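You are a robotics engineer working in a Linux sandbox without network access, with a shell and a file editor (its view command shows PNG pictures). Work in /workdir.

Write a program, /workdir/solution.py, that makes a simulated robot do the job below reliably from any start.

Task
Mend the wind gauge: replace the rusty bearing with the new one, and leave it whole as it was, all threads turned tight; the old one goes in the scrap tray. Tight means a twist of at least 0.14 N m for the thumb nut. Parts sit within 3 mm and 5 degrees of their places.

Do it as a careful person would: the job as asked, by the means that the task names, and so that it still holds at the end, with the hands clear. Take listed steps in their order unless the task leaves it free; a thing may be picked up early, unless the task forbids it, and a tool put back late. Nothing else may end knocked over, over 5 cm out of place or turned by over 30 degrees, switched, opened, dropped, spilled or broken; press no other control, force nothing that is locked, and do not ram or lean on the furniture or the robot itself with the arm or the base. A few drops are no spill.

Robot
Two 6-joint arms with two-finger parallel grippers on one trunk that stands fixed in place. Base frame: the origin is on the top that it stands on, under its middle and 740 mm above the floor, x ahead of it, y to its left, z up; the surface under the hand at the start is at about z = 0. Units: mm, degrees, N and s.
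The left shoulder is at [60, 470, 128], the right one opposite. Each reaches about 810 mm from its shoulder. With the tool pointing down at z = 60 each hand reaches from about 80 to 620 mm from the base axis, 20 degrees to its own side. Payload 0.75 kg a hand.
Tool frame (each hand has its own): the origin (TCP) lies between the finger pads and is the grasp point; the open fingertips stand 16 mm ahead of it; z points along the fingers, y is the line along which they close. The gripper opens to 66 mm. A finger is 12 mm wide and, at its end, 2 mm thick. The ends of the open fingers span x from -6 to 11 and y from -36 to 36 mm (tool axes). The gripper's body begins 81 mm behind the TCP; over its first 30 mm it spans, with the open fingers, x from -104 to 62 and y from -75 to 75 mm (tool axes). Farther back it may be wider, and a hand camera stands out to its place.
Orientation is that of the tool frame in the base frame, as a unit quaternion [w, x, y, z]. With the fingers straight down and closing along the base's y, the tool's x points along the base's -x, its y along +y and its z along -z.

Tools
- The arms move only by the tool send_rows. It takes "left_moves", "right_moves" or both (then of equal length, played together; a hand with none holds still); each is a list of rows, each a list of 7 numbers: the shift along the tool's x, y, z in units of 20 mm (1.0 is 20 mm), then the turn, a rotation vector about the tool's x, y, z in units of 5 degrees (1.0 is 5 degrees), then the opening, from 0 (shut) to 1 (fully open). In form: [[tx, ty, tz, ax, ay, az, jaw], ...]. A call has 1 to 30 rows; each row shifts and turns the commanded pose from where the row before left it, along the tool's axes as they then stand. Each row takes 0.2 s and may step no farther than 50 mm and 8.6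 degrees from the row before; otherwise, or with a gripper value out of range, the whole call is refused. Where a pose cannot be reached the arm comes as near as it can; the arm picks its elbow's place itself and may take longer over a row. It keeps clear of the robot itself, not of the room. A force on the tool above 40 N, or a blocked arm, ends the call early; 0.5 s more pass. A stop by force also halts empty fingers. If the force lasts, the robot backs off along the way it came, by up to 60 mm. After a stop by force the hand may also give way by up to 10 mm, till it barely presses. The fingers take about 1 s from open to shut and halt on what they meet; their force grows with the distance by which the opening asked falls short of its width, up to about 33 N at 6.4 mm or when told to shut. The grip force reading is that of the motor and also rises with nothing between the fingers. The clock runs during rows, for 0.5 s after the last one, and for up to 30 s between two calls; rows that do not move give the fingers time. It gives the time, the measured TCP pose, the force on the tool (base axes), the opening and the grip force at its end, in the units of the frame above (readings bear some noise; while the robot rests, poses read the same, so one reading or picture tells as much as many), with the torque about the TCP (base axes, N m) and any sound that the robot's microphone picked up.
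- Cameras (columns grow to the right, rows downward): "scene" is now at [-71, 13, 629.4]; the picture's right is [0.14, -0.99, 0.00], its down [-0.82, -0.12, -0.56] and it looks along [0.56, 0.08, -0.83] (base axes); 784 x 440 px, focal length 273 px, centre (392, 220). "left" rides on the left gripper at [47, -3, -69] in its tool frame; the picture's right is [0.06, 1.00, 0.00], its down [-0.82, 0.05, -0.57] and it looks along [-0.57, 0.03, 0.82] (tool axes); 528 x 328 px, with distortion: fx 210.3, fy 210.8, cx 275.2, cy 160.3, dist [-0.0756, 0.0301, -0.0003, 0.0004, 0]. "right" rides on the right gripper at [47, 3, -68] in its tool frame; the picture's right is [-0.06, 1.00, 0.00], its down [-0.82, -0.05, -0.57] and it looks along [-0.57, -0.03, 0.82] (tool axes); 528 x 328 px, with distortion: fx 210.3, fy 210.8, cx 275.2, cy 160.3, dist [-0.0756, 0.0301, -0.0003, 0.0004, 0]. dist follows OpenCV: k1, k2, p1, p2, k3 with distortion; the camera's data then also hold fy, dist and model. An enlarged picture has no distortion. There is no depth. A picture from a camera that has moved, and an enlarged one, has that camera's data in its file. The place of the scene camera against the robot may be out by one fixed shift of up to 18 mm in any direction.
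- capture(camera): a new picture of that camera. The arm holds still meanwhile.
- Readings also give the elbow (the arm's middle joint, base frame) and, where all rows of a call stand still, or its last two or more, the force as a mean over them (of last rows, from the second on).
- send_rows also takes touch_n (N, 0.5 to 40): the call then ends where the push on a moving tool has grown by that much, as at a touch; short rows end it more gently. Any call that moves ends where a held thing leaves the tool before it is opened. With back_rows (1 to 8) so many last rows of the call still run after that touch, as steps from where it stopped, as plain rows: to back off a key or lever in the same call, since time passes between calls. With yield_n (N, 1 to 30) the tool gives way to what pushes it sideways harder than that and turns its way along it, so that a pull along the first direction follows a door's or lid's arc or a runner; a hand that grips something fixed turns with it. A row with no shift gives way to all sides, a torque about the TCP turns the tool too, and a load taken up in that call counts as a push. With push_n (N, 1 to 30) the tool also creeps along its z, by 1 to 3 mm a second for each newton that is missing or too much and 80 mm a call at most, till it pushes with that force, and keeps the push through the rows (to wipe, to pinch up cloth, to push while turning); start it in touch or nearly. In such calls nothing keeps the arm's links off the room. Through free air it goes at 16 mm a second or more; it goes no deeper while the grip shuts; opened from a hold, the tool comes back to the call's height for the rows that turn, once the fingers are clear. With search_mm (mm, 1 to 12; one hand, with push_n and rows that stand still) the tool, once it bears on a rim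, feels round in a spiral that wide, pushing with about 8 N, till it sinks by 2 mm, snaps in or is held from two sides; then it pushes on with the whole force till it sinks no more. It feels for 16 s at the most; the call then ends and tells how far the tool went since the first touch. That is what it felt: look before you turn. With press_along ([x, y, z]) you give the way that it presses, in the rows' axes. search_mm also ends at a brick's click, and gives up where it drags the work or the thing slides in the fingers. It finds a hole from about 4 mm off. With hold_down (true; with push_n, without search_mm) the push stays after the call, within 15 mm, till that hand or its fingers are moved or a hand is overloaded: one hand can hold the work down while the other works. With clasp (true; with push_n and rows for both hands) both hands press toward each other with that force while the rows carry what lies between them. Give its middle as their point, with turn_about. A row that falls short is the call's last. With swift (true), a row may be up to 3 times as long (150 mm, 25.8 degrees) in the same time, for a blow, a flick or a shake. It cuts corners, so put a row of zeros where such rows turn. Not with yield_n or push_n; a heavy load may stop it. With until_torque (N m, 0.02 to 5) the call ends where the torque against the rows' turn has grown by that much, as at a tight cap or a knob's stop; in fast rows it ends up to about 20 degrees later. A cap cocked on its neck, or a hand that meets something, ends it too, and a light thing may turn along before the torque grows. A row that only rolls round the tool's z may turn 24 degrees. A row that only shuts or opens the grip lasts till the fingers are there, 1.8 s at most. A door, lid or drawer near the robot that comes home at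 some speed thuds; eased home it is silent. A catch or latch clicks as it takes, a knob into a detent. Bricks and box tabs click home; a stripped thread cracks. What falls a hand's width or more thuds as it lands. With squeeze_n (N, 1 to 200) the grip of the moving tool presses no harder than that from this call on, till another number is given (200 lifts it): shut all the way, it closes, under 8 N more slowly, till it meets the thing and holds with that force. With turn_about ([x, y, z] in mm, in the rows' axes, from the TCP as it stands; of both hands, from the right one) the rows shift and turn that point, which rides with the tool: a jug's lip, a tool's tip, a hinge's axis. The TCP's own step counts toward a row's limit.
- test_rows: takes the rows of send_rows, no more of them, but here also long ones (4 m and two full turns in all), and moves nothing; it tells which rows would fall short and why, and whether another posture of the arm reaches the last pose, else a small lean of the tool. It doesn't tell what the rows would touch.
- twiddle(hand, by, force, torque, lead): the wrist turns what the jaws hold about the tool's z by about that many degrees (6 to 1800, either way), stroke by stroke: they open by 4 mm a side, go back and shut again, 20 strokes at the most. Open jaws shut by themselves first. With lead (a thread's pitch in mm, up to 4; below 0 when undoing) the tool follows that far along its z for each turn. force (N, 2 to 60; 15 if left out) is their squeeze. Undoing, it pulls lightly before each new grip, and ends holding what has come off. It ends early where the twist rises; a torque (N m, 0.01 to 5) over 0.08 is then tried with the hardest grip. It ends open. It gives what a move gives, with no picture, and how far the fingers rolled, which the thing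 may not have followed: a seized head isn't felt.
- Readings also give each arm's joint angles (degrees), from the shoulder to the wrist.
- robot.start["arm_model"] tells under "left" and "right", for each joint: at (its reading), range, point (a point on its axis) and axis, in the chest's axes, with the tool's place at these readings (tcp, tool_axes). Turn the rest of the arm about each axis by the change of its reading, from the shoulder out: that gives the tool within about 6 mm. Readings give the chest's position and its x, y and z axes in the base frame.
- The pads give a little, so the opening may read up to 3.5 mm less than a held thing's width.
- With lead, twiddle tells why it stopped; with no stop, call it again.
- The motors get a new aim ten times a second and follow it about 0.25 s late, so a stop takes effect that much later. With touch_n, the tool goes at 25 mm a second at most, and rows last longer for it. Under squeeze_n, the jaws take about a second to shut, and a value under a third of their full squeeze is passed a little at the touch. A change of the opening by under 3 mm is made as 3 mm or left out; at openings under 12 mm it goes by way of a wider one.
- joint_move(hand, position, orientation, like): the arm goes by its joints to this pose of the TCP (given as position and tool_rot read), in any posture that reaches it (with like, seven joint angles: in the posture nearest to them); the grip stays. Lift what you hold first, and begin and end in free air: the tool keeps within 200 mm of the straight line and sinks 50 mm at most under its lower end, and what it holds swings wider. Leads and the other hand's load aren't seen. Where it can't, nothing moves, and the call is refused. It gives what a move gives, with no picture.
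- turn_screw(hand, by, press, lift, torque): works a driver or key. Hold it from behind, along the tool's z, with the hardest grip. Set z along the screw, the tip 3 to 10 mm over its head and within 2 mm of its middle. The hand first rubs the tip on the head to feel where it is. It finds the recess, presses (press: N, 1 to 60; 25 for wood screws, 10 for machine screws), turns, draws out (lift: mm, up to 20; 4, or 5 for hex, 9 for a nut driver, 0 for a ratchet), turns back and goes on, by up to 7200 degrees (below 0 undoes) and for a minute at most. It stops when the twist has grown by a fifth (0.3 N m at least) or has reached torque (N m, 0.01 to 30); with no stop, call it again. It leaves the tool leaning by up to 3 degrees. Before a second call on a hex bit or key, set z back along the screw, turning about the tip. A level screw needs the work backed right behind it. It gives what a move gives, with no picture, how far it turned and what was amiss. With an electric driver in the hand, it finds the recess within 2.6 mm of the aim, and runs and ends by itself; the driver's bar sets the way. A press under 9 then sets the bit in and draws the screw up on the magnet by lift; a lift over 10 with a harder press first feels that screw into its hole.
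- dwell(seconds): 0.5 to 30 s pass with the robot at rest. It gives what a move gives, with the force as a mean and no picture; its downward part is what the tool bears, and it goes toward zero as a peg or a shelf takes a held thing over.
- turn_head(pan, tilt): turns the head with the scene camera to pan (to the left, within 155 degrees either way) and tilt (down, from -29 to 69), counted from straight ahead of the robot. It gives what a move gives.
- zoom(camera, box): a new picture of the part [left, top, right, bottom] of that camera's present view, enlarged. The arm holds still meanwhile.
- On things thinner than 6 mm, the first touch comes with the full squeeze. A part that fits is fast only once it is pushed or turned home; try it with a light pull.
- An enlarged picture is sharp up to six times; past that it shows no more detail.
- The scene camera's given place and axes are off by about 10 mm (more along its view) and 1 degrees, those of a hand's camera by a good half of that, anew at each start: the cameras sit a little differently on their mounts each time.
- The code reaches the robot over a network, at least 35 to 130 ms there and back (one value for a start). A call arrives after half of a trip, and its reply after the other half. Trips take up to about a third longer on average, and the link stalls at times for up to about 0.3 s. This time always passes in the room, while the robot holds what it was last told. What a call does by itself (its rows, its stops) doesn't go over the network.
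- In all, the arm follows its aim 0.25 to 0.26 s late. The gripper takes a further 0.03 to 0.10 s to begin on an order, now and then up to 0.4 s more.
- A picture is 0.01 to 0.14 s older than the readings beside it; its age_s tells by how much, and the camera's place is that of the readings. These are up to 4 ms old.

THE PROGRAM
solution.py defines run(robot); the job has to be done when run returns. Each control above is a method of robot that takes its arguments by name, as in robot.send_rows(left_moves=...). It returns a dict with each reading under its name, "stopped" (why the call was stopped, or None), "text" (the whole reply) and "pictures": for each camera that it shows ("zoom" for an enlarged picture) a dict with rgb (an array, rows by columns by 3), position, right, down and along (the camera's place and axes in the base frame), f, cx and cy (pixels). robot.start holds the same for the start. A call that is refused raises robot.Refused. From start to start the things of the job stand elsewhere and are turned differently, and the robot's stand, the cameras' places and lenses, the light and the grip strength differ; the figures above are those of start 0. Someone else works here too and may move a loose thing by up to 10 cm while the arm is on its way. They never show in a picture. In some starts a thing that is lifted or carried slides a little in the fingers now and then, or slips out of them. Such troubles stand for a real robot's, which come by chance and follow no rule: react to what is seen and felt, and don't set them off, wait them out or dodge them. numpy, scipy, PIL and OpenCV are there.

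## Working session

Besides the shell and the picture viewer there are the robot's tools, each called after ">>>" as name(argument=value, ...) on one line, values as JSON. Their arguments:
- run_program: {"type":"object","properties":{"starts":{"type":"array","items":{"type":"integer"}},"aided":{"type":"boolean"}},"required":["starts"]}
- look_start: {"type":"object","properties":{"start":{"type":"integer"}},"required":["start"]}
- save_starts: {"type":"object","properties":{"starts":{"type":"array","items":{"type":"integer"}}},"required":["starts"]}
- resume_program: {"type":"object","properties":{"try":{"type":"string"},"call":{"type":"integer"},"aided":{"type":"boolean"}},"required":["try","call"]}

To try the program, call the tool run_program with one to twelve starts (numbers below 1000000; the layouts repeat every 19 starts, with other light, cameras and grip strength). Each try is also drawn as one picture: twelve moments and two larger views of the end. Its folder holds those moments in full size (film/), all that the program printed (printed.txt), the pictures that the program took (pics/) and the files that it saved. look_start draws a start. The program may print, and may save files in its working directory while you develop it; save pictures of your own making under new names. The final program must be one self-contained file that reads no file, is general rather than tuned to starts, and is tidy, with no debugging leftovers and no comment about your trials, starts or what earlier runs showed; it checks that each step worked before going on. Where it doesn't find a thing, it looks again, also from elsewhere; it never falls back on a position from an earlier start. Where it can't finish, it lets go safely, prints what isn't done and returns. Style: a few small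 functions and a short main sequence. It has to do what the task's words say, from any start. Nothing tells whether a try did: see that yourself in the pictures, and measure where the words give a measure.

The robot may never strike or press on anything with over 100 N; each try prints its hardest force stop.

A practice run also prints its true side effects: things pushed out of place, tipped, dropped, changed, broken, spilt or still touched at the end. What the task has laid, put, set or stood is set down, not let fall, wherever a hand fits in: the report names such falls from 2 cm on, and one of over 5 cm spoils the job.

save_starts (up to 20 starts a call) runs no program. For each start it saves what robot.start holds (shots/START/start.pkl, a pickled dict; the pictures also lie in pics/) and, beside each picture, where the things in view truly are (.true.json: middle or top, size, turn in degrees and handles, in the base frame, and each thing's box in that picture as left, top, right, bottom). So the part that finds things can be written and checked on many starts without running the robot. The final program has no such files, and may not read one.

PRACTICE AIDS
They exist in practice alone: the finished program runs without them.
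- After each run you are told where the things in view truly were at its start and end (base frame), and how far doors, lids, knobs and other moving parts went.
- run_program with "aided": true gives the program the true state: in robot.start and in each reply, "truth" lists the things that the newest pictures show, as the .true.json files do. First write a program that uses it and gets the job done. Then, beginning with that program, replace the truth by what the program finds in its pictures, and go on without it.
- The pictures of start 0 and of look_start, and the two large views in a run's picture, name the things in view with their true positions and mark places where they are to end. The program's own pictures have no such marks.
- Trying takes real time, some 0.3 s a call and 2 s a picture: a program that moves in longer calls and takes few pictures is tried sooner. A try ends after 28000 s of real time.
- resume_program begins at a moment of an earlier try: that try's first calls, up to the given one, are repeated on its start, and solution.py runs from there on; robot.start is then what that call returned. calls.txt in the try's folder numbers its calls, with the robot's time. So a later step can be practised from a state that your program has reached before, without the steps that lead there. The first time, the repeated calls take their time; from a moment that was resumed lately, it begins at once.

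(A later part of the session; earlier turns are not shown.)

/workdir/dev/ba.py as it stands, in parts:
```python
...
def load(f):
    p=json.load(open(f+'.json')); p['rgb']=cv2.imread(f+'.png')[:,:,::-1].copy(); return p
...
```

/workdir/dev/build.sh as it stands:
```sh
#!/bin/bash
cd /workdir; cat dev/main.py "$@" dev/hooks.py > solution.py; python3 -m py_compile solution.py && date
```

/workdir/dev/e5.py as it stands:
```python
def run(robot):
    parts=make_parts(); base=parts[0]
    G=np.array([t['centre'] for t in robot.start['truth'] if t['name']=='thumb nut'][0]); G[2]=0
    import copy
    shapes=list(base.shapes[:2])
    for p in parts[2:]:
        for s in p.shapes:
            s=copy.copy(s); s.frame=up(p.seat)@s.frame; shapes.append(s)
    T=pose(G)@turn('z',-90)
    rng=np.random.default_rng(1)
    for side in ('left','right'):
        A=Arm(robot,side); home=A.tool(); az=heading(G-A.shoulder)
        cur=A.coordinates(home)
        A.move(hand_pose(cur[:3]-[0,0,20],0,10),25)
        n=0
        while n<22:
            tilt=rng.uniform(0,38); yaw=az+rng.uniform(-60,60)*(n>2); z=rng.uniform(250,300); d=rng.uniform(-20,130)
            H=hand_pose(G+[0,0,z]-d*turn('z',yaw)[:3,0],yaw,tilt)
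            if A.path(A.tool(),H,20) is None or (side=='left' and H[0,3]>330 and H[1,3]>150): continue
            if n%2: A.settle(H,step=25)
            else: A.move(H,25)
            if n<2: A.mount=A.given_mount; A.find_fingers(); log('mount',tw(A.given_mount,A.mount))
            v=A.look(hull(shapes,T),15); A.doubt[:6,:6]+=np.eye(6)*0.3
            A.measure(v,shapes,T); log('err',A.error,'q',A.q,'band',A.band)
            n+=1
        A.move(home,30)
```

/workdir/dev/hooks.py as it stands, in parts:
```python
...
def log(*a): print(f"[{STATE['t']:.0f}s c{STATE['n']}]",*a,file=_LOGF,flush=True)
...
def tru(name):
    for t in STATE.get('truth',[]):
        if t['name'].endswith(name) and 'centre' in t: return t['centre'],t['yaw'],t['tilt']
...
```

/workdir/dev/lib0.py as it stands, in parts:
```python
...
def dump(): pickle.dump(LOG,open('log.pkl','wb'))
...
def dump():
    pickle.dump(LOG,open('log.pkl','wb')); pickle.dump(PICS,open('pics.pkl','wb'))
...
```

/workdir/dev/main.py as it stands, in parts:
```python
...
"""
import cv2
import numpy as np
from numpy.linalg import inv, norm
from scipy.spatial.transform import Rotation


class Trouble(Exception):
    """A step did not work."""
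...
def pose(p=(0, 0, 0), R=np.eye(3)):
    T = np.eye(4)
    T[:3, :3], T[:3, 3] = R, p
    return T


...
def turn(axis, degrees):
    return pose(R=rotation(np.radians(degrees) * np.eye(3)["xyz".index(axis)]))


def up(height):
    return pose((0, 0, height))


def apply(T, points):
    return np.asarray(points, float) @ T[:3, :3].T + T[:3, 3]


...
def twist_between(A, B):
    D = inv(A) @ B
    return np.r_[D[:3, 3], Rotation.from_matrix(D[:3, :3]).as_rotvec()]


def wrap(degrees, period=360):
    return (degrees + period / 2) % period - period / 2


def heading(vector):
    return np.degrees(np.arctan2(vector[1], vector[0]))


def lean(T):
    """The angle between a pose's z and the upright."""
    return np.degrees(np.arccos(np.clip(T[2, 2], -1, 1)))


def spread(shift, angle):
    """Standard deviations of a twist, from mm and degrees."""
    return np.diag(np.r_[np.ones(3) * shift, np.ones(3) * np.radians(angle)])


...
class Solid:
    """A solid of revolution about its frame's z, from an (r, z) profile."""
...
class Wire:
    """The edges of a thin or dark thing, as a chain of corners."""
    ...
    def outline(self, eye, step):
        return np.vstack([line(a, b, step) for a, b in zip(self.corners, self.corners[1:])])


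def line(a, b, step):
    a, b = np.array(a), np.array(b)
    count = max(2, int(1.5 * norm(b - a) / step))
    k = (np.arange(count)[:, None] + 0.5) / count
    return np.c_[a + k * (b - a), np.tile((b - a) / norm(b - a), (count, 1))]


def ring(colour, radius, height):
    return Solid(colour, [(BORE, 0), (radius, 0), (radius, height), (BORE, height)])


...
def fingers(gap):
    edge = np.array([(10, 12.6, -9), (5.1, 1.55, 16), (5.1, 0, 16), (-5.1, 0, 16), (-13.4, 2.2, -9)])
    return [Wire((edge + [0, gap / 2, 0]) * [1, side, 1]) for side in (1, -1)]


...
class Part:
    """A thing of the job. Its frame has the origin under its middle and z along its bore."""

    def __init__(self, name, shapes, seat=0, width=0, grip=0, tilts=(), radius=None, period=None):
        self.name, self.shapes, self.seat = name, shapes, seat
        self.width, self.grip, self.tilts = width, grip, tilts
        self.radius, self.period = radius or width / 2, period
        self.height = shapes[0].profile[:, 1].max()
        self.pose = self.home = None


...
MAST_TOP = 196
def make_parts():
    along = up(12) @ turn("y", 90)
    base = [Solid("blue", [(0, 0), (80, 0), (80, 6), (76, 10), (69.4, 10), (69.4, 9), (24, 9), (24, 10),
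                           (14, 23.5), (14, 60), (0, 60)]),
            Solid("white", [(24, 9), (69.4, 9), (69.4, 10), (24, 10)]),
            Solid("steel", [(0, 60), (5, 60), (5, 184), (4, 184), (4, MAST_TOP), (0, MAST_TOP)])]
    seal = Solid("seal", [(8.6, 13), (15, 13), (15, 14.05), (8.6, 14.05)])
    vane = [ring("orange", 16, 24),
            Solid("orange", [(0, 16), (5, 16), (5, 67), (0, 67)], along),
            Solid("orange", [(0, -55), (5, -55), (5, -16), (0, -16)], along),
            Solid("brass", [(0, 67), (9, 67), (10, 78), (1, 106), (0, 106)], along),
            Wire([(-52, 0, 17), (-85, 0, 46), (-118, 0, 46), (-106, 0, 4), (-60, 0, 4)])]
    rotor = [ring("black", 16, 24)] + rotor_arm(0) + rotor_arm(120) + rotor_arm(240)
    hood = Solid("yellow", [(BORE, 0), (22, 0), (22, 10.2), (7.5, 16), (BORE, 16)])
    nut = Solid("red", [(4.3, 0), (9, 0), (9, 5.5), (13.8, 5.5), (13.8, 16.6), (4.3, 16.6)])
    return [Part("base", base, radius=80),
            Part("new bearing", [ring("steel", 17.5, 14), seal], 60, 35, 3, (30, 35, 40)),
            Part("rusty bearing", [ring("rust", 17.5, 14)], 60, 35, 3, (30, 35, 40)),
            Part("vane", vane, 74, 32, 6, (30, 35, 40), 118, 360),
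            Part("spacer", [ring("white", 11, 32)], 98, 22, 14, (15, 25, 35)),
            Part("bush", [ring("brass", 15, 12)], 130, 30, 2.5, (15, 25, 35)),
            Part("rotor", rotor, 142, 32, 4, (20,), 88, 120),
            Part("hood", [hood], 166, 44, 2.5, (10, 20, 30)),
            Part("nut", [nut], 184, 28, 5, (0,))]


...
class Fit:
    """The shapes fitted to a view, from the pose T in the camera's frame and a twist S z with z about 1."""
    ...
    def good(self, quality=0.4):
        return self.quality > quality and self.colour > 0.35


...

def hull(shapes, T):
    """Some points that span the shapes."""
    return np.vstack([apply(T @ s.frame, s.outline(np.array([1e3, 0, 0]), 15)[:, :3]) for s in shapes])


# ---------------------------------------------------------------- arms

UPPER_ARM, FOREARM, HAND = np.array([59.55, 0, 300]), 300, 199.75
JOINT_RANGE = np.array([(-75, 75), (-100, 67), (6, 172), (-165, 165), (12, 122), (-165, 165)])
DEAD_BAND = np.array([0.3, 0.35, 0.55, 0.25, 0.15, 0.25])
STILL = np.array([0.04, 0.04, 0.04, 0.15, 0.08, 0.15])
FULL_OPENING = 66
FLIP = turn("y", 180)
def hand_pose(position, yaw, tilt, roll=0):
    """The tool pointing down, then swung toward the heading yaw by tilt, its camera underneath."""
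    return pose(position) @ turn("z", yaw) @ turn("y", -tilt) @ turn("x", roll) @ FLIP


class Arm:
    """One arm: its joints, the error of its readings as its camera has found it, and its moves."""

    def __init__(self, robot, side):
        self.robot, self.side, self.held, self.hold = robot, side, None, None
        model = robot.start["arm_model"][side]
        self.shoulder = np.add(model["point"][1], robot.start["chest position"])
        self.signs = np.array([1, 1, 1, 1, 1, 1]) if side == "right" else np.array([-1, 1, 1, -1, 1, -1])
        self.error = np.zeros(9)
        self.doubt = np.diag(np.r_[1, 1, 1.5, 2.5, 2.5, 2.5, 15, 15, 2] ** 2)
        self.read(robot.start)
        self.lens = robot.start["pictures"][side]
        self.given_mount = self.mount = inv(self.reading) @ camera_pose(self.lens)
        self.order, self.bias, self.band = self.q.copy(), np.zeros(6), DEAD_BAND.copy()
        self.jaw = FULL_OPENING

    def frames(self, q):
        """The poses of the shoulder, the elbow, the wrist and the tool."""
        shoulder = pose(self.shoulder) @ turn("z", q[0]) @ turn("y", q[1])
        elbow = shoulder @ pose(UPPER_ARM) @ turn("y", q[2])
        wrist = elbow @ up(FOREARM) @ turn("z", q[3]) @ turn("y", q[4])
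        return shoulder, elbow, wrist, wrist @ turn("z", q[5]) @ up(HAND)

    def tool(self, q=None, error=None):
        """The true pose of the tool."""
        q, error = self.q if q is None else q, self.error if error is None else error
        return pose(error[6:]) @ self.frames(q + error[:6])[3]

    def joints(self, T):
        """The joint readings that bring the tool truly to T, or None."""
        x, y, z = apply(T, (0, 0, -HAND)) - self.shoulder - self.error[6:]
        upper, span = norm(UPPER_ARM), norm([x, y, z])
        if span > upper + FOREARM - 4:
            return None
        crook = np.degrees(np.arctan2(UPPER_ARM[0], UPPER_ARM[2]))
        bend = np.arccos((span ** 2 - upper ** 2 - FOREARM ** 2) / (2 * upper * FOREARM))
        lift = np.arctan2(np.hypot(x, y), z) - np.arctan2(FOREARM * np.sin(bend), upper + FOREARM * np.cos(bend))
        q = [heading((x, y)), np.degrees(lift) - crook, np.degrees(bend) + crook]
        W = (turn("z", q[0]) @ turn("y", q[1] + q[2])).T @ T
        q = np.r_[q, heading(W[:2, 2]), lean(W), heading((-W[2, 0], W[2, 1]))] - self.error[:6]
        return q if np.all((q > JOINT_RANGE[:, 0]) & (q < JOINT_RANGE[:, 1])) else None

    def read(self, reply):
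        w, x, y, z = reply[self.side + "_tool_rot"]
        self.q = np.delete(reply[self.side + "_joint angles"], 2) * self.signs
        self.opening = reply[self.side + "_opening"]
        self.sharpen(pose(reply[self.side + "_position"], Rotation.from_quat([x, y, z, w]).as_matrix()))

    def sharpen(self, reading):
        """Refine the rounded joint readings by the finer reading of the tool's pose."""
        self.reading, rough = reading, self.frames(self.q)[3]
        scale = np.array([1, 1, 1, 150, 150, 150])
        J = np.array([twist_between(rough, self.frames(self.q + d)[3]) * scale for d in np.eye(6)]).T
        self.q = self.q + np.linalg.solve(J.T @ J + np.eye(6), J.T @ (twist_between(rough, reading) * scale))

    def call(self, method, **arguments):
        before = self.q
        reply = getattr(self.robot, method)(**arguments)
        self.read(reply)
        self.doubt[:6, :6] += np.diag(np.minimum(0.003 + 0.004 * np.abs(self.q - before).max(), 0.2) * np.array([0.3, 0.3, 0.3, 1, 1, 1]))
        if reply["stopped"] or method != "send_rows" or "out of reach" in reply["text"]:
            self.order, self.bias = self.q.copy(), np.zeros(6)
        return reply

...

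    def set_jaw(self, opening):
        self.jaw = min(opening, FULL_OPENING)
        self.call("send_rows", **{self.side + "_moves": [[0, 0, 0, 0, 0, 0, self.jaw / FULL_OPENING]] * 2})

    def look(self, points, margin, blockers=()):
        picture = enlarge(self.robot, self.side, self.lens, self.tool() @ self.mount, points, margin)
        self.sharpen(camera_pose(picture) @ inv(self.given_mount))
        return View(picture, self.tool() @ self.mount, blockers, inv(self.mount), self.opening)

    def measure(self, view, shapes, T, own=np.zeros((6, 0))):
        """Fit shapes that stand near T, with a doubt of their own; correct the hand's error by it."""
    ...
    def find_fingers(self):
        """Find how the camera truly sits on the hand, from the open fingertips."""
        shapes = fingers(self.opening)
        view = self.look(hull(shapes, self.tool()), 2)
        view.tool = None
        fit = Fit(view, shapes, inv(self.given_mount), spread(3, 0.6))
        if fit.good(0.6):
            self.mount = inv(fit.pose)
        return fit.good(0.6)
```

```bash
cd /workdir; python3 - <<'E'
import json,glob,numpy as np,pickle
L={}
for n in range(19):
    t=[x for f in glob.glob(f'shots/{n}/pics/*.true.json') for x in json.load(open(f))['things']]
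    g={x['name']:x for x in t if 'centre' in x}
    G=np.array(g['thumb nut']['centre'][:2]); b=g.get('new bearing',{}).get('centre'); 
    rl=np.hypot(*(G-[60,470])); rr=np.hypot(*(G-[60,-470])); lf=g.get('leaflet')
    print(n,G,'rl %.0f az %.0f rr %.0f az %.0f'%(rl,np.degrees(np.arctan2(G[1]-470,G[0]-60)),rr,np.degrees(np.arctan2(G[1]+470,G[0]-60))),b and b[:2], lf and (lf['centre'][:2],lf['yaw']),g.get('scrap tray',{}).get('centre'))
    L[n]=dict(G=G,b=b,leaf=lf,tray=G+[-50,-330])
pickle.dump(L,open('dev/layouts.pkl','wb'))
E
```

```text
0 [276. 160.] rl 378 az -55 rr 666 az 71 [34.0, 307.0] ([520.0, 423.0], -75.0) [226.0, -170.0, 15.0]
1 [226.  60.] rl 442 az -68 rr 555 az 73 [261.0, 274.0] None [176.0, -270.0, 15.0]
2 [226. 160.] rl 352 az -62 rr 652 az 75 [75.0, 272.0] ([485.0, 425.0], -81.0) None
3 [226. 110.] rl 396 az -65 rr 603 az 74 [196.0, 348.0] ([413.0, 414.0], -90.0) [176.0, -220.0, 15.0]
4 [276. 110.] rl 420 az -59 rr 619 az 70 [185.0, 314.0] ([478.0, 513.0], -87.0) [226.0, -220.0, 15.0]
5 [226.  60.] rl 442 az -68 rr 555 az 73 [57.0, 278.0] ([392.0, 515.0], -93.0) [176.0, -270.0, 15.0]
6 [226. 160.] rl 352 az -62 rr 652 az 75 [394.0, 121.0] ([505.0, 444.0], -86.0) None
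7 [226.  60.] rl 442 az -68 rr 555 az 73 [169.0, 380.0] ([419.0, 496.0], -80.0) [176.0, -270.0, 15.0]
8 [276. 110.] rl 420 az -59 rr 619 az 70 [198.0, 399.0] ([470.0, 488.0], -93.0) [226.0, -220.0, 15.0]
9 [326. -40.] rl 575 az -62 rr 506 az 58 [142.0, 289.0] ([510.0, 403.0], -81.0) [276.0, -370.0, 15.0]
10 [226.  60.] rl 442 az -68 rr 555 az 73 [294.0, 202.0] None [176.0, -270.0, 15.0]
11 [226. 110.] rl 396 az -65 rr 603 az 74 [233.0, 248.0] ([436.0, 494.0], -79.0) [176.0, -220.0, 15.0]
12 [276. 110.] rl 420 az -59 rr 619 az 70 [273.0, 246.0] ([420.0, 543.0], -86.0) [226.0, -220.0, 15.0]
13 [276. 160.] rl 378 az -55 rr 666 az 71 [165.0, 363.0] ([505.0, 485.0], -76.0) [226.0, -170.0, 15.0]
14 [326.  60.] rl 489 az -57 rr 593 az 63 [103.0, 301.0] None [276.0, -270.0, 15.0]
15 [276. 110.] rl 420 az -59 rr 619 az 70 [139.0, 344.0] ([515.0, 467.0], -79.0) [226.0, -220.0, 15.0]
16 [226.  10.] rl 489 az -70 rr 508 az 71 [129.0, 256.0] ([440.0, 367.0], -94.0) [176.0, -320.0, 15.0]
17 [276. 110.] rl 420 az -59 rr 619 az 70 [181.0, 255.0] ([506.0, 390.0], -91.0) [226.0, -220.0, 15.0]
18 [276. 110.] rl 420 az -59 rr 619 az 70 [147.0, 166.0] ([498.0, 442.0], -82.0) [226.0, -220.0, 15.0]
```

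View /workdir/pics/m.png

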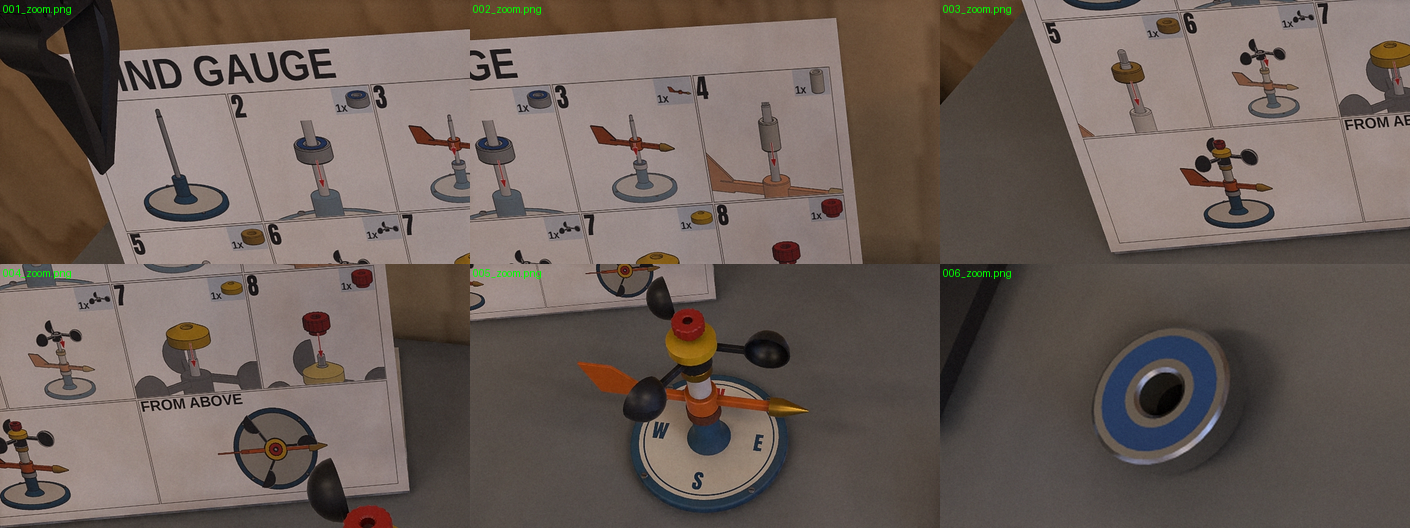

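```bash
cd /workdir; cp dev/main.py dev/main_v1.py; python3 - <<'E'
s=open('dev/main.py').read()
s=s.replace('''import cv2
import numpy as np
from numpy.linalg import inv, norm
from scipy.spatial.transform import Rotation
''','''import copy

import cv2
import numpy as np
from numpy.linalg import inv, norm
from scipy.spatial import cKDTree
from scipy.spatial.transform import Rotation
''')
s=s.replace('''        return np.vstack([line(a, b, step) for a, b in zip(self.corners, self.corners[1:])])

''','''        return np.vstack([line(a, b, step) for a, b in zip(self.corners, self.corners[1:])])

    def skin(self, count):
        return self.outline(None, 1500 / count)[:, :3]

''')
s=s.replace('''def ring(colour, radius, height):''','''def placed(shapes, T):
    """Copies of the shapes, moved by T."""
    shapes = [copy.copy(shape) for shape in shapes]
    for shape in shapes:
        shape.frame = T @ shape.frame
    return shapes


def cloud(shapes, T, count=200):
    return np.vstack([apply(T @ shape.frame, shape.skin(count)) for shape in shapes])


def ring(colour, radius, height):''')
s=s.replace('''def hull(shapes, T):
    """Some points that span the shapes."""
    return np.vstack([apply(T @ s.frame, s.outline(np.array([1e3, 0, 0]), 15)[:, :3]) for s in shapes])


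''','')
s=s.replace('hull(shapes, self.tool())','cloud(shapes, self.tool())')
s=s.replace('''Part("nut", [nut], 184, 28, 5, (0,))''','''Part("nut", [nut], 184, 28, 3, (0,))''')
a=s.index('UPPER_ARM, FOREARM'); b=s.index('FULL_OPENING = 66')
s=s[:a]+'''UPPER_ARM, FOREARM, HAND = np.array([59.55, 0, 300]), 300, 199.75
JOINT_RANGE = np.array([(-75.5, 75.5), (-100, 67), (6, 172), (-165, 165), (10, 122), (-165, 165)])
STILL = np.array([0.05, 0.05, 0.07, 0.2, 0.12, 0.3])
'''+s[b:]
s=s.replace('''class Arm:
''','''def lag(q):
    """How far the joints stay behind their orders: by their weight, and either way by friction."""
    load = 0.73 * np.sin(np.radians(q[1] + 11)) + 0.45
    return np.array([0, -1.15 * load, -0.55, 0, -0.05, 0]), np.array([0.25, 0.13 + 0.5 * load, 0.42, 0.1, 0.04, 0.22])


class Arm:
''')
s=s.replace('''        self.order, self.bias, self.band = self.q.copy(), np.zeros(6), DEAD_BAND.copy()
        self.jaw = FULL_OPENING
''','''        self.order, self.jaw, self.rest = self.q + lag(self.q)[0], FULL_OPENING, self.tool()
''')
s=s.replace('''    def joints(self, T):''','''    def joints(self, T, margin=0):''')
s=s.replace('''        if span > upper + FOREARM - 4:''','''        if span > upper + FOREARM - 4 - 3 * margin:''')
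s=s.replace('''np.all((q > JOINT_RANGE[:, 0]) & (q < JOINT_RANGE[:, 1]))''','''np.all((q > JOINT_RANGE[:, 0] + margin) & (q < JOINT_RANGE[:, 1] - margin))''')
s=s.replace('np.array([1, 1, 1, 150, 150, 150])','np.array([0.6, 0.6, 0.6, 28, 28, 28])')
a=s.index('        if reply["stopped"] or method != "send_rows"'); b=s.index('    def set_jaw')
s=s[:a]+'''        self.stopped = reply["stopped"] or "out of reach" in reply["text"]
        if self.stopped or method != "send_rows":
            self.order = self.q + lag(self.q)[0]
        return reply

    def follow(self, path, free=True, **options):
        """Drive the joints along the path, each led by its lag; in free air, learn from the miss."""
        rows, last, way = [], self.q.copy(), np.zeros(6)
        for q in path + path[-1:]:
            moving = np.abs(q - last) > STILL
            way, last = np.where(moving, np.sign(q - last), way), np.where(moving, q, last)
            sag, friction = lag(q)
            order = np.where(moving, q + sag + way * friction, self.order)
            step = twist_between(self.frames(self.order)[3], self.frames(order)[3])
            rows.append([*map(float, np.r_[step[:3] / 20, np.degrees(step[3:]) / 5]), self.jaw / FULL_OPENING])
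            self.order = order
        for first in range(0, len(rows), 30):
            self.call("send_rows", **{self.side + "_moves": rows[first:first + 30]}, **options)
            if self.stopped:
                return False
        if free:
            self.order = self.order - 0.7 * (last - self.q) * np.abs(way)
        return True

    def coordinates(self, T):
        """Bearing and distance from the shoulder, height, yaw against that bearing, tilt and roll."""
        yaw, pitch, roll = Rotation.from_matrix((T @ FLIP)[:3, :3]).as_euler("ZYX", degrees=True)
        out = T[:2, 3] - self.shoulder[:2]
        return np.array([heading(out), norm(out), T[2, 3], wrap(yaw - heading(out)), -pitch, roll])

    def path(self, A, B, step):
        """Joint readings along the way from A to B, which swings round the shoulder, or None."""
        a, b = self.coordinates(A), self.coordinates(B)
        length = norm((b - a)[:3] * [np.radians(max(a[1], b[1])), 1, 1])
        count = int(max(length / step, (abs((b - a)[0] + (b - a)[3]) + norm((b - a)[4:])) / 6)) + 1
        path = []
        for bearing, distance, height, yaw, tilt, roll in np.linspace(a, b, count + 1)[1:]:
            position = apply(pose([*self.shoulder[:2], 0]) @ turn("z", bearing), (distance, 0, height))
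            path.append(self.joints(hand_pose(position, bearing + yaw, tilt, roll)))
        return None if any(q is None for q in path) else path

    def move(self, T, step=25, **options):
        """Go to T; tells whether the arm got through."""
        path = self.path(self.tool(), T, step)
        if path is None:
            raise Trouble(f"the {self.side} arm can't reach {T[:3, 3].round()}")
        return self.follow(path, **options)

    def settle(self, T, tolerance=1, step=12):
        """Go to T and make up for what the joints fell short."""
        for _ in range(6):
            if not self.move(T, step):
                raise Trouble(f"the {self.side} arm was stopped")
            if norm((self.tool()[:3, 3] - T[:3, 3]) * [1, 1, 0.7]) < tolerance:
                break

'''+s[b:]
open('dev/main.py','w').write(s)
E
cat > dev/job.py <<'E'


# ---------------------------------------------------------------- planning

TRAVEL_HEIGHT = MAST_TOP + 14
BODY = [(47, 0, -72, 17), (38, 0, -97, 22), (-82, 0, -120, 27), (-45, 0, -130, 24),
        (0, 0, -100, 24), (0, 0, -135, 36), (0, 0, -170, 36), (0, 0, -205, 36)]
FINGER = [(0, 3, 8, 5), (-1, 6, -4, 9), (-2, 8, -20, 13), (-3, 10, -42, 17), (0, 10, -68, 20), (0, 20, -98, 22)]


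def gap_for(part):
    return min(part.width + 24, FULL_OPENING)


def hand_balls(gap):
    """Balls (x, y, z, radius) that cover the hand."""
    finger = np.add(FINGER, [0, gap / 2, 0, 0])
    return np.vstack([BODY, finger, finger * [1, -1, 1, 1]])


def grip_pose(part, yaw, tilt):
    """The tool in the part's frame, with the fingertips' lowest corner at the part's grip height."""
    height = part.grip + 5 * (np.cos(np.radians(tilt)) + np.sin(np.radians(tilt)))
    return hand_pose((0, 0, height), yaw, tilt) @ up(-11)


def raised(T):
    """The pose over T at which hand and load pass over everything."""
    return up(max(TRAVEL_HEIGHT + 18 - T[2, 3], 0)) @ T


def crowding(obstacles, centres, radii, margin):
    room = obstacles.query(centres, distance_upper_bound=margin + 40)[0] - radii
    return np.inf if room.min() < 0 else (np.maximum(1 - room / margin, 0) ** 2).sum()


def strain(arm, T, balls, obstacles):
    """How awkward and how crowded a pose of the hand is; infinite where it can't be taken."""
    q = arm.joints(T, 2.5)
    if q is None or arm.joints(raised(T), 2.5) is None:
        return np.inf
    reach = norm(T[:2, 3] - arm.shoulder[:2])
    awkward = np.array([(reach - 370) / 220, q[3] / 90, q[5] / 110, max(30 - q[4], 0) / 15])
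    return awkward @ awkward + 3 * crowding(obstacles, apply(T, balls[:, :3]), balls[:, 3], 25)


def pillar(x, y, radius, height):
    return cloud([Solid(None, [(0, 0), (radius, 0), (radius, height), (0, height)])], pose((x, y, 0)), 900)


class Job:
    """The robot and what it knows of the bench."""

    def __init__(self, robot):
        self.robot, self.arms = robot, [Arm(robot, side) for side in ("left", "right")]
        self.base, self.tray, *self.parts = make_parts()
        self.stack = self.parts[1:]
        self.fixtures = [pillar(0, 0, 50, 600)]
        for arm in self.arms:
            self.fixtures += [pillar(*arm.shoulder[:2], 105, 22), pillar(*arm.shoulder[:2], 62, 150)]

    def seat(self, part):
        return self.base.pose @ up(part.seat)

    def on_mast(self, place):
        return norm((place - self.base.pose)[:2, 3]) < 8

    def others(self, *skipped):
        """Shapes and poses of all but these things."""
        things = [t for t in [self.base, self.tray, *self.parts] if t not in skipped and t.pose is not None]
        return [(t.shapes, t.pose) for t in things]

    def obstacles(self, part, place):
        """Points on what a hand must keep off as it holds the part at a place."""
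        base = self.base.shapes[:2] if self.on_mast(place) else self.base.shapes
        things = self.others(part, self.base) + [(base, self.base.pose)]
        return np.vstack(self.fixtures + [cloud(shapes, T, 400) for shapes, T in things])

    def free_spots(self, part):
        """Places on the table with room for the part, each at several headings."""
        obstacles = cKDTree(self.obstacles(part, pose((0, 0, 0)))[:, :2])
        outline, spots = cloud(part.shapes, np.eye(4), 30), []
        for x in range(140, 500, 30):
            for y in range(-360, 390, 30):
                for angle in range(0, 360, 20):
                    spot = pose((x, y, 0)) @ turn("z", angle)
                    if angle == 0 or part.period:
                        room = obstacles.query(apply(spot, outline)[:, :2])[0].min()
                    if room > 20:
                        spots.append((spot, 4 * max(1 - room / 60, 0) ** 2))
        return spots

    def plans(self, part, start, goals, grips=99):
        """Ways to bring a part from start to one of the goals, the best first: (cost, arm, grip, goal)."""
        balls, mast = hand_balls(gap_for(part)), self.on_mast(start) or self.on_mast(goals[0][0])
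        here = cKDTree(np.vstack([self.obstacles(part, start), cloud(part.shapes, start)]))
        there = cKDTree(self.obstacles(part, goals[0][0]))
        picks = []
        for rank, tilt in enumerate(part.tilts if mast else part.tilts + (20, 10, 0)):
            for yaw in range(0, 360, 10):
                grip = grip_pose(part, yaw, tilt)
                picks += [(strain(arm, start @ grip, balls, here) + 0.4 * rank, arm, grip) for arm in self.arms]
        picks = sorted((pick for pick in picks if pick[0] < np.inf), key=lambda pick: pick[0])
        if not part.period:
            picks = list({(arm, round(lean(grip))): (cost, arm, grip) for cost, arm, grip in picks[::-1]}.values())
        plans = [(cost + extra + strain(arm, goal @ grip, balls, there), arm, grip, goal)
                 for cost, arm, grip in sorted(picks, key=lambda pick: pick[0])[:grips] for goal, extra in goals]
        return sorted((plan for plan in plans if plan[0] < np.inf), key=lambda plan: plan[0])

    def plan(self, part, goal):
        """The next leg of a part's way to its goal, or to any free spot if it has none."""
        if goal is None:
            plans = self.plans(part, part.pose, self.free_spots(part), 2)
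        else:
            goals = [(goal @ turn("z", angle), 0) for angle in range(0, 360, part.period or 10)]
            plans = self.plans(part, part.pose, goals)
            if not plans:
                legs = {tuple(leg[3][:2, 3]): leg for leg in self.plans(part, part.pose, self.free_spots(part), 4)[::-1]}
                legs = sorted(legs.values(), key=lambda leg: leg[0])
                plans = next(([leg] for leg in legs if self.plans(part, leg[3], goals)), [])
        if not plans:
            raise Trouble(f"no way to move the {part.name}")
        return plans[0][1:]

    # ------------------------------------------------------------ looking with a hand

    def sight_mast(self, arm):
        """Correct the hand's pose by the gauge: its base, its mast and the rings on that."""
        shapes = self.base.shapes + [s for part in self.stack for s in placed(part.shapes[:1], up(part.seat))]
        hidden_by = [(part.shapes[1:], part.pose) for part in self.stack]
        if arm.held:
            hidden_by.append((arm.held.shapes, arm.tool() @ arm.hold))
        view = arm.look(cloud(shapes, self.base.pose), 12, hidden_by)
        if arm.measure(view, shapes, self.base.pose) is None:
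            raise Trouble("the gauge isn't seen")

    def sight(self, arm, part, shift, angle):
        """Find a part from close by, within about shift and angle of where it is thought to be."""
        view = arm.look(cloud(part.shapes, part.pose), 8 + 2 * shift, self.others(part))
        found = arm.measure(view, part.shapes, part.pose, spread(shift, angle)[:, [0, 1, 5] if part.period else [0, 1]])
        if found is None:
            raise Trouble(f"the {part.name} isn't where it was")
        part.pose = pose([*found[:2, 3], part.pose[2, 3]]) @ turn("z", heading(found[:2, 0]))

    def sight_held(self, arm):
        """Find how the part sits in the fingers."""
        part, axes = arm.held, arm.hold[:3, :3].T
        view = arm.look(cloud(part.shapes, arm.tool() @ arm.hold), 10)
        S = np.zeros((6, 6))
        S[:3, :3] = axes * [2.5, 0.5, 2.5]
        S[3:, 3:] = np.radians(np.c_[4 * axes[:, 1], np.cross(axes[:, 1], [0, 0, 1]), [0, 0, 3 if part.period else 0]])
        fit = Fit(view, part.shapes, inv(arm.mount) @ arm.hold, S)
        if not fit.good():
            raise Trouble(f"the {part.name} isn't seen in the fingers")
        arm.hold = arm.mount @ fit.pose

    # ------------------------------------------------------------ handling

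    def travel(self, arm, T):
        """Go up, across and down to T, with the other arm out of the way."""
        for other in self.arms:
            if other is not arm:
                self.retire(other)
        for waypoint in (raised(arm.tool()), raised(T), T):
            if norm(twist_between(arm.tool(), waypoint) * [1, 1, 1, 100, 100, 100]) > 4 and not arm.move(waypoint):
                raise Trouble(f"the {arm.side} arm was stopped")

    def retire(self, arm):
        if norm((arm.tool() - arm.rest)[:3, 3]) > 60:
            arm.move(raised(arm.tool()))
            bearing, distance = arm.coordinates(arm.tool())[:2]
            arm.move(hand_pose(apply(pose([*arm.shoulder[:2], 0]) @ turn("z", bearing), (min(distance, 300), 0, 325)), bearing, 0))
            arm.move(arm.rest)

    def calibrate(self, arm):
        """Let a hand find its own fingers, and then the gauge from two sides."""
        bearing = heading((self.base.pose[:3, 3] - arm.shoulder)[:2])
        bearing = np.clip(bearing, -66, 66)
        for swing, height in ((0, 325), (-15 * np.sign(bearing), 270)):
            distance = np.clip(norm((self.base.pose[:3, 3] - arm.shoulder)[:2]) - 110, 250, 480)
            T = pose([*arm.shoulder[:2], 0]) @ turn("z", bearing + swing / 3) @ hand_pose((distance, 0, height), -swing, 10)
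            self.travel(arm, T)
            if not arm.knows_fingers:
                arm.knows_fingers = arm.find_fingers()
            self.sight_mast(arm)

    def reach_for(self, arm, part, grip):
        """Bring the open fingers round a part."""
        arm.jaw = gap_for(part)
        self.travel(arm, up(25 if part.pose[2, 3] > 150 else 50) @ part.pose @ grip)
        if part in self.stack:
            self.sight_mast(arm)
            self.sight(arm, part, 0.7, 12)
        else:
            self.sight(arm, part, 8, 12)
            arm.settle(up(22) @ part.pose @ grip, 2)
            self.sight(arm, part, 2, 3)
        arm.settle(part.pose @ grip)

    def grasp(self, arm, part):
        arm.hold = inv(arm.tool()) @ part.pose
        arm.hold[1, 3] = 0
        arm.set_jaw(0)
        if abs(arm.opening - part.width + 1.5) > 4:
            raise Trouble(f"the fingers missed the {part.name}")
        arm.held, part.pose = part, None

    def lift(self, arm):
        part = arm.held
        if part in self.stack:
            self.stack.remove(part)
        arm.move(raised(arm.tool()), 12, free=False)
        if arm.stopped or arm.opening < part.width - 6:
            raise Trouble(f"the {part.name} slipped out")

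    def lower(self, arm, goal, press=2.5):
        """Lower the held part onto what lies at the goal, till the hand stays behind its order."""
        for depth in (press, press + 4, press + 8):
            T = up(-depth) @ goal @ inv(arm.hold)
            arm.move(T, 8, free=False)
            if arm.stopped or arm.tool()[2, 3] - T[2, 3] > 1.8:
                break

    def let_go(self, arm, goal):
        part, arm.held = arm.held, None
        part.pose = goal
        arm.set_jaw(gap_for(part))
        arm.move(up(25 if goal[2, 3] > 150 else 40) @ arm.tool(), 12)

    def set_down(self, arm, goal):
        part = arm.held
        self.travel(arm, up(30) @ goal @ inv(arm.hold))
        self.sight_held(arm)
        arm.settle(up(10) @ goal @ inv(arm.hold), 2.5)
        self.lower(arm, goal)
        self.let_go(arm, goal)
        self.sight(arm, part, 3, 4)

    def thread_on(self, arm, goal):
        """Bring the held part's bore over the mast's tip."""
        over = up(MAST_TOP + 12 - goal[2, 3]) @ goal
        self.travel(arm, over @ inv(arm.hold))
        self.sight_held(arm)
        for _ in range(2):
            self.sight_mast(arm)
            arm.settle(over @ inv(arm.hold), 0.8)
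        arm.settle(up(-9) @ over @ inv(arm.hold), 0.8)

    def slide_on(self, arm, goal):
        part = arm.held
        self.thread_on(arm, goal)
        arm.move(up(-12) @ arm.tool(), 4, free=False)
        arm.move(up(4) @ goal @ inv(arm.hold), 8, free=False)
        self.lower(arm, goal)
        self.let_go(arm, goal)
        self.stack.append(part)
        self.sight_mast(arm)
        self.sight(arm, part, 0.7, 4)
E
python3 - <<'E'
s=open('/workdir/dev/main.py').read()
s=s.replace('''    return [Part("base", base, radius=80),
''','''    rim = [(65, 50), (-65, 50), (-65, -50), (65, -50), (65, 50)]
    tray = [Wire([(x, y, z) for x, y in rim]) for z in (30, 0)]
    return [Part("base", base),
            Part("tray", tray, period=180),
''')
s=s.replace('''tilts=(), radius=None, period=None):''','''tilts=(), period=None):''')
s=s.replace('''        self.width, self.grip, self.tilts = width, grip, tilts
        self.radius, self.period = radius or width / 2, period
        self.height = shapes[0].profile[:, 1].max()
''','''        self.width, self.grip, self.tilts, self.period = width, grip, tilts, period
''')
s=s.replace('(30, 35, 40), 118, 360)','(30, 35, 40), 360)').replace('(20,), 88, 120)','(20, 10), 120)')
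s=s.replace('''        self.robot, self.side, self.held, self.hold = robot, side, None, None
''','''        self.robot, self.side, self.held, self.hold = robot, side, None, None
        self.knows_fingers = self.stopped = False
''')
open('/workdir/dev/main.py','w').write(s+open('/workdir/dev/job.py').read())
E
rm dev/job.py
cat > dev/sim_plan.py <<'E'
import sys,pickle,time; sys.path.insert(0,'dev')
from main import *
np.set_printoptions(precision=0,suppress=True,linewidth=200)
L=pickle.load(open('dev/layouts.pkl','rb'))
def leafpts(c,yaw):
    u,v=np.meshgrid(np.arange(-210,211,15),np.arange(-96,97,8)); return apply(pose([*c[:2],0])@turn('z',yaw),np.c_[u.ravel(),v.ravel(),265*(1-np.abs(v.ravel())/96.)])
def mk(n):
    class R: pass
    r=R(); r.start=pickle.load(open(f'shots/{n}/start.pkl','rb')); J=Job(r); l=L[n]
    J.base.pose=pose([*l['G'],0])@turn('z',-90); J.tray.pose=pose([*l['tray'],0])@turn('z',-90)
    for p in J.stack: p.pose=J.seat(p)
    J.parts[0].pose=pose([*l['b'][:2],0])
    if l['leaf']: J.fixtures.append(leafpts(l['leaf']['centre'],l['leaf']['yaw']))
    return J
def show(J,p,goal):
    t=time.time(); a,g,to=J.plan(p,goal); T=p.pose@g; U=to@g
    print(f'  {p.name:13s} {a.side[0]} tilt {180-lean(g):.0f} rel {heading(-g[:2,0]):.0f} yaw {heading(-T[:2,0]):.0f}>{heading(-U[:2,0]):.0f} to',to[:3,3],'q',a.joints(T),a.joints(U),f'{time.time()-t:.1f}s'); p.pose=to
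    if p in J.stack: J.stack.remove(p)
    if J.on_mast(to): J.stack.append(p)
    return goal is None or norm((to-goal)[:3,3])<1
if __name__=='__main__':
  for n in map(int,sys.argv[1:]):
    J=mk(n); print(n,L[n]['G'],L[n]['b'])
    try:
        for p in J.parts[:1:-1]: show(J,p,None)
        while not show(J,J.parts[1],J.tray.pose@up(4)): pass
        for p in J.parts[:1]+J.parts[2:]:
            while not show(J,p,J.seat(p)): pass
    except Trouble as e: print('  TROUBLE',e)
E
python3 dev/sim_plan.py 4 0
```

```text
4 [276. 110.] [185.0, 314.0, 7.0]
  nut           l tilt 0 rel 40 yaw -50>-40 to [350. 240.   0.] q [-59.  12.  79.   0.  89.  -9.] [-38.  15. 113.  -0.  52.   2.] 0.4s
  hood          l tilt 10 rel 60 yaw -30>-40 to [440. 210.   0.] q [-62.   6.  91.   5.  74. -33.] [-34.  23. 100.  -1.  47.   7.] 0.6s
  rotor         l tilt 20 rel 60 yaw -30>-40 to [470.  90.   0.] q [-65.   2. 103.  13.  59. -40.] [-43.  34.  82.   2.  44.  -4.] 1.2s
  bush          l tilt 15 rel 50 yaw -40>-30 to [320. 330.   0.] q [-62.   4. 102.   6.  61. -24.] [-28.  -4. 141.  -1.  28.   3.] 0.5s
  spacer        l tilt 15 rel 40 yaw -50>-60 to [170. 210.   0.] q [-60.   5. 105.   3.  56. -12.] [-69.  -9. 143.   4.  31. -12.] 0.5s
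  vane          l tilt 30 rel 40 yaw -50>-60 to [380. -60.   0.] q [-62.   0. 122.  12.  29. -21.] [-59.  40.  74.  -1.  36.   2.] 0.9s
  rusty bearing r tilt 30 rel 150 yaw 60>180 to [ 226. -220.    4.] q [72. 37. 69. -8. 45. 16.] [  43.   17.  115.   21.   72. -148.] 0.1s
  new bearing   l tilt 30 rel -80 yaw -80>-50 to [276. 110.  60.] q [-26. -24. 165. -52.  31.  98.] [-62.   2. 123.  14.  26. -23.] 0.1s
  vane          l tilt 30 rel 40 yaw -60>-50 to [276. 110.  74.] q [-59.  40.  74.  -1.  36.   2.] [-62.   0. 122.  12.  29. -21.] 0.0s
  spacer        l tilt 15 rel 40 yaw -60>-50 to [276. 110.  98.] q [-69.  -9. 143.   4.  31. -12.] [-60.   5. 105.   3.  56. -12.] 0.1s
  bush          l tilt 15 rel 50 yaw -30>-70 to [276. 110. 130.] q [-28.  -4. 141.  -1.  28.   3.] [-57.   4. 102.  -4.  60.  14.] 0.1s
  rotor         l tilt 20 rel 60 yaw -40>-30 to [276. 110. 142.] q [-43.  34.  82.   2.  44.  -4.] [-65.   2. 103.  13.  59. -40.] 0.0s
  hood          l tilt 10 rel 60 yaw -40>-30 to [276. 110. 166.] q [-34.  23. 100.  -1.  47.   7.] [-62.   6.  91.   5.  74. -33.] 0.1s
  nut           l tilt 0 rel 40 yaw -40>-70 to [276. 110. 184.] q [-38.  15. 113.  -0.  52.   2.] [-59.  12.  79.  -0.  89.  11.] 0.0s
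0 [276. 160.] [34.0, 307.0, 7.0]
  nut           l tilt 0 rel 40 yaw -50>-20 to [380. 300.   0.] q [-55.   4.  90.   0.  86.  -5.] [-28.  13. 115.   0.  51.  -8.] 0.4s
  hood          l tilt 10 rel 60 yaw -30>-40 to [320. 360.   0.] q [-58.  -2. 101.   5.  72. -29.] [-20.  -4. 140.  -6.  35.  24.] 0.6s
  rotor         l tilt 20 rel 60 yaw -30>-80 to [200.   0.   0.] q [-61.  -6. 112.  12.  57. -36.] [-72.  23. 102.  -5.  35.  11.] 1.3s
  bush          l tilt 15 rel 50 yaw -40>-30 to [410. 210.   0.] q [-58.  -4. 111.   5.  58. -20.] [-38.  17. 111.   3.  37. -10.] 0.6s
  spacer        l tilt 15 rel 40 yaw -50>-80 to [140. 210.   0.] q [-56.  -3. 114.   2.  54.  -7.] [-71. -11. 145.  -4.  31.  12.] 0.5s
  vane          l tilt 30 rel 40 yaw -50>-60 to [410.  30.   0.] q [-57.  -7. 130.   8.  27. -13.] [-50.  31.  92. -11.  29.  19.] 0.9s
  rusty bearing r tilt 40 rel 160 yaw 70>180 to [ 226. -170.    4.] q [71. 41. 65. -2. 34.  2.] [  45.   28.  101.   27.   82. -147.] 0.0s
  new bearing   l tilt 30 rel 160 yaw 160>-50 to [276. 160.  60.] q [-70.  -5. 148. -26.  60. 148.] [-57.  -5. 132.   9.  24. -14.] 0.1s
  vane          l tilt 30 rel 40 yaw -60>-50 to [276. 160.  74.] q [-50.  31.  92. -11.  29.  19.] [-57.  -7. 130.   8.  27. -13.] 0.0s
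  spacer        l tilt 15 rel 40 yaw -80>-50 to [276. 160.  98.] q [-71. -11. 145.  -4.  31.  12.] [-56.  -3. 114.   2.  54.  -7.] 0.1s
  bush          l tilt 15 rel 50 yaw -30>-60 to [276. 160. 130.] q [-38.  17. 111.   3.  37. -10.] [-54.  -4. 112.  -2.  58.   6.] 0.1s
  rotor         l tilt 20 rel 60 yaw -80>-30 to [276. 160. 142.] q [-72.  23. 102.  -5.  35.  11.] [-61.  -6. 112.  12.  57. -36.] 0.0s
  hood          l tilt 10 rel 60 yaw -40>-30 to [276. 160. 166.] q [-20.  -4. 140.  -6.  35.  24.] [-58.  -2. 101.   5.  72. -29.] 0.1s
  nut           l tilt 0 rel 40 yaw -20>-70 to [276. 160. 184.] q [-28.  13. 115.   0.  51.  -8.] [-55.   4.  90.  -0.  86.  15.] 0.0s
```

```bash
cd /workdir; cat > dev/aid.py <<'E'

def aided_survey(J):
    g={t['name']:t for t in J.robot.start['truth'] if 'centre' in t}
    G=np.array(g['thumb nut']['centre'],float); G[2]=0
    J.base.pose=pose(G)@turn('z',-90); J.tray.pose=pose(G+[-50,-330,0])@turn('z',-90)
    for p in J.stack: p.pose=J.seat(p)
    J.parts[0].pose=pose([*g['new bearing']['centre'][:2],0])
    if 'leaflet' in g:
        u,v=np.meshgrid(np.arange(-210,211,15),np.arange(-96,97,8))
        J.fixtures.append(apply(pose([*g['leaflet']['centre'][:2],0])@turn('z',g['leaflet']['yaw']),np.c_[u.ravel(),v.ravel(),265*(1-np.abs(v.ravel())/96.)]))
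E
cat > dev/e6.py <<'E'

def run(robot):
    J=Job(robot); aided_survey(J); nut=J.parts[-1]
    arm,grip,goal=J.plan(nut,None)
    J.calibrate(arm)
    J.reach_for(arm,nut,grip)
    arm.hold=inv(arm.tool())@nut.pose
    for k in range(9):
        r=arm.call('twiddle',hand=arm.side,by=-360,lead=-1.25,force=20,torque=0.6)
        arm.look(apply(arm.tool(),[[0,0,10]]),30)
        log('nut',tru('thumb nut'),'tool',arm.coordinates(arm.tool()),arm.q,'o',arm.opening,r[arm.side+'_contact_force'],r[arm.side+'_wrist_torque'])
        if arm.opening<28.5: break
    arm.jaw=0; arm.held,nut.pose=nut,None
    J.lift(arm); J.set_down(arm,goal); log('nut',tru('thumb nut'),nut.pose[:3,3])
    for part in J.parts[-2:1:-1]:
        arm,grip,goal=J.plan(part,None); log('====',part.name)
        J.reach_for(arm,part,grip); J.grasp(arm,part); log('gap',arm.opening); J.lift(arm)
        J.sight_held(arm); arm.move(arm.tool()@up(-25)); J.sight_mast(arm)
        J.set_down(arm,goal); log(part.name,tru(part.name),part.pose[:3,3],heading(part.pose[:2,0]))
E
dev/build.sh dev/aid.py dev/e6.py
```

```text
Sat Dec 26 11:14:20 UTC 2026
```

>>> run_program(starts=[4], aided=true)

```text
start 4: the program ran to its end; ended at 4 s after 3 calls; force stops 0; side effects: none; picture: runs/008_start4/film.png
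truly, at the start (base frame, mm): new bearing middle [185.0, 314.0, 7.0], turned -170.0 degrees; wind vane middle [276.0, 116.0, 97.0], turned -90.0 degrees; long spacer middle [276.0, 110.0, 114.0], turned -90.0 degrees; brass bush middle [276.0, 110.0, 136.0], turned -90.0 degrees; cup rotor middle [274.0, 95.0, 162.0], turned -90.0 degrees; rain hood middle [276.0, 110.0, 174.0], turned -90.0 degrees; thumb nut middle [276.0, 110.0, 192.0], turned -90.0 degrees; rusty bearing middle [276.0, 110.0, 67.0], turned -90.0 degrees; scrap tray top [226.0, -220.0, 4.0], turned -90.0 degrees; leaflet middle [478.0, 513.0, 133.0], turned -87.0 degrees; scrap tray middle [226.0, -220.0, 15.0], turned -90.0 degrees
truly, at the end (base frame, mm): new bearing middle [185.0, 314.0, 7.0], turned -170.0 degrees; wind vane middle [276.0, 116.0, 97.0], turned -90.0 degrees; long spacer middle [276.0, 110.0, 114.0], turned -90.0 degrees; brass bush middle [276.0, 110.0, 136.0], turned -90.0 degrees; cup rotor middle [274.0, 95.0, 162.0], turned -90.0 degrees; rain hood middle [276.0, 110.0, 174.0], turned -90.0 degrees; thumb nut middle [276.0, 110.0, 192.0], turned -90.0 degrees; rusty bearing middle [276.0, 110.0, 67.0], turned -90.0 degrees; scrap tray top [226.0, -220.0, 4.0], turned -90.0 degrees; scrap tray middle [226.0, -220.0, 15.0], turned -90.0 degrees
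py", line 829, in run
    J.calibrate(arm)
    ~~~~~~~~~~~^^^^^
  File "solution.py", line 741, in calibrate
    self.sight_mast(arm)
    ~~~~~~~~~~~~~~~^^^^^
  File "solution.py", line 690, in sight_mast
    if arm.measure(view, shapes, self.base.pose) is None:
       ~~~~~~~~~~~^^^^^^^^^^^^^^^^^^^^^^^^^^^^^^
  File "solution.py", line 540, in measure
    fit = Fit(view, shapes, seen, np.c_[effect @ root, own])
  File "solution.py", line 876, in _fit2
    blockers=[(getattr(sh[0],'colour',None),TT) for sh,TT in view.blockers]))
                       ~~^^^
IndexError: list index out of range
```

```bash
cd /workdir; sed -i "s/blockers=\[(getattr(sh\[0\],'colour',None),TT) for sh,TT in view.blockers\]/blockers=[TT for sh,TT in view.blockers]/" dev/hooks.py; dev/build.sh dev/aid.py dev/e6.py
```

```text
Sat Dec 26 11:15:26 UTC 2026
```

>>> run_program(starts=[4], aided=true)

```text
start 4: the program ran to its end; ended at 175 s after 16 calls; force stops 0; side effects: gauge hood is still touched; gauge nut is still touched; picture: runs/009_start4/film.png
truly, at the start (base frame, mm): new bearing middle [185.0, 314.0, 7.0], turned -170.0 degrees; wind vane middle [276.0, 116.0, 97.0], turned -90.0 degrees; long spacer middle [276.0, 110.0, 114.0], turned -90.0 degrees; brass bush middle [276.0, 110.0, 136.0], turned -90.0 degrees; cup rotor middle [274.0, 95.0, 162.0], turned -90.0 degrees; rain hood middle [276.0, 110.0, 174.0], turned -90.0 degrees; thumb nut middle [276.0, 110.0, 192.0], turned -90.0 degrees; rusty bearing middle [276.0, 110.0, 67.0], turned -90.0 degrees; scrap tray top [226.0, -220.0, 4.0], turned -90.0 degrees; leaflet middle [478.0, 513.0, 133.0], turned -87.0 degrees; scrap tray middle [226.0, -220.0, 15.0], turned -90.0 degrees
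truly, at the end (base frame, mm): new bearing middle [185.0, 314.0, 7.0], turned -170.0 degrees; wind vane middle [276.0, 116.0, 97.0], turned -90.0 degrees; long spacer middle [276.0, 110.0, 114.0], turned -90.0 degrees; brass bush middle [276.0, 110.0, 136.0], turned -90.0 degrees; cup rotor middle [273.0, 95.0, 162.0], turned -90.0 degrees; rain hood middle [275.0, 110.0, 174.0], turned -90.0 degrees; thumb nut middle [276.0, 110.0, 194.0], turned -87.0 degrees; rusty bearing middle [276.0, 110.0, 67.0], turned -90.0 degrees; scrap tray top [226.0, -220.0, 4.0], turned -90.0 degrees; scrap tray middle [226.0, -220.0, 15.0], turned -90.0 degrees
, line 895, in run
    try: _run(Spy(robot))
         ~~~~^^^^^^^^^^^^
  File "solution.py", line 838, in run
    J.lift(arm); J.set_down(arm,goal); log('nut',tru('thumb nut'),nut.pose[:3,3])
    ~~~~~~^^^^^
  File "solution.py", line 768, in lift
    arm.move(raised(arm.tool()), 12, free=False)
    ~~~~~~~~^^^^^^^^^^^^^^^^^^^^^^^^^^^^^^^^^^^^
  File "solution.py", line 885, in _mv2
    r=_mv(s,T,*a,**k); l=STATE['last']
  File "solution.py", line 514, in move
    raise Trouble(f"the {self.side} arm can't reach {T[:3, 3].round()}")
<run_path>.Trouble: the left arm can't reach [275. 112. 228.]
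```

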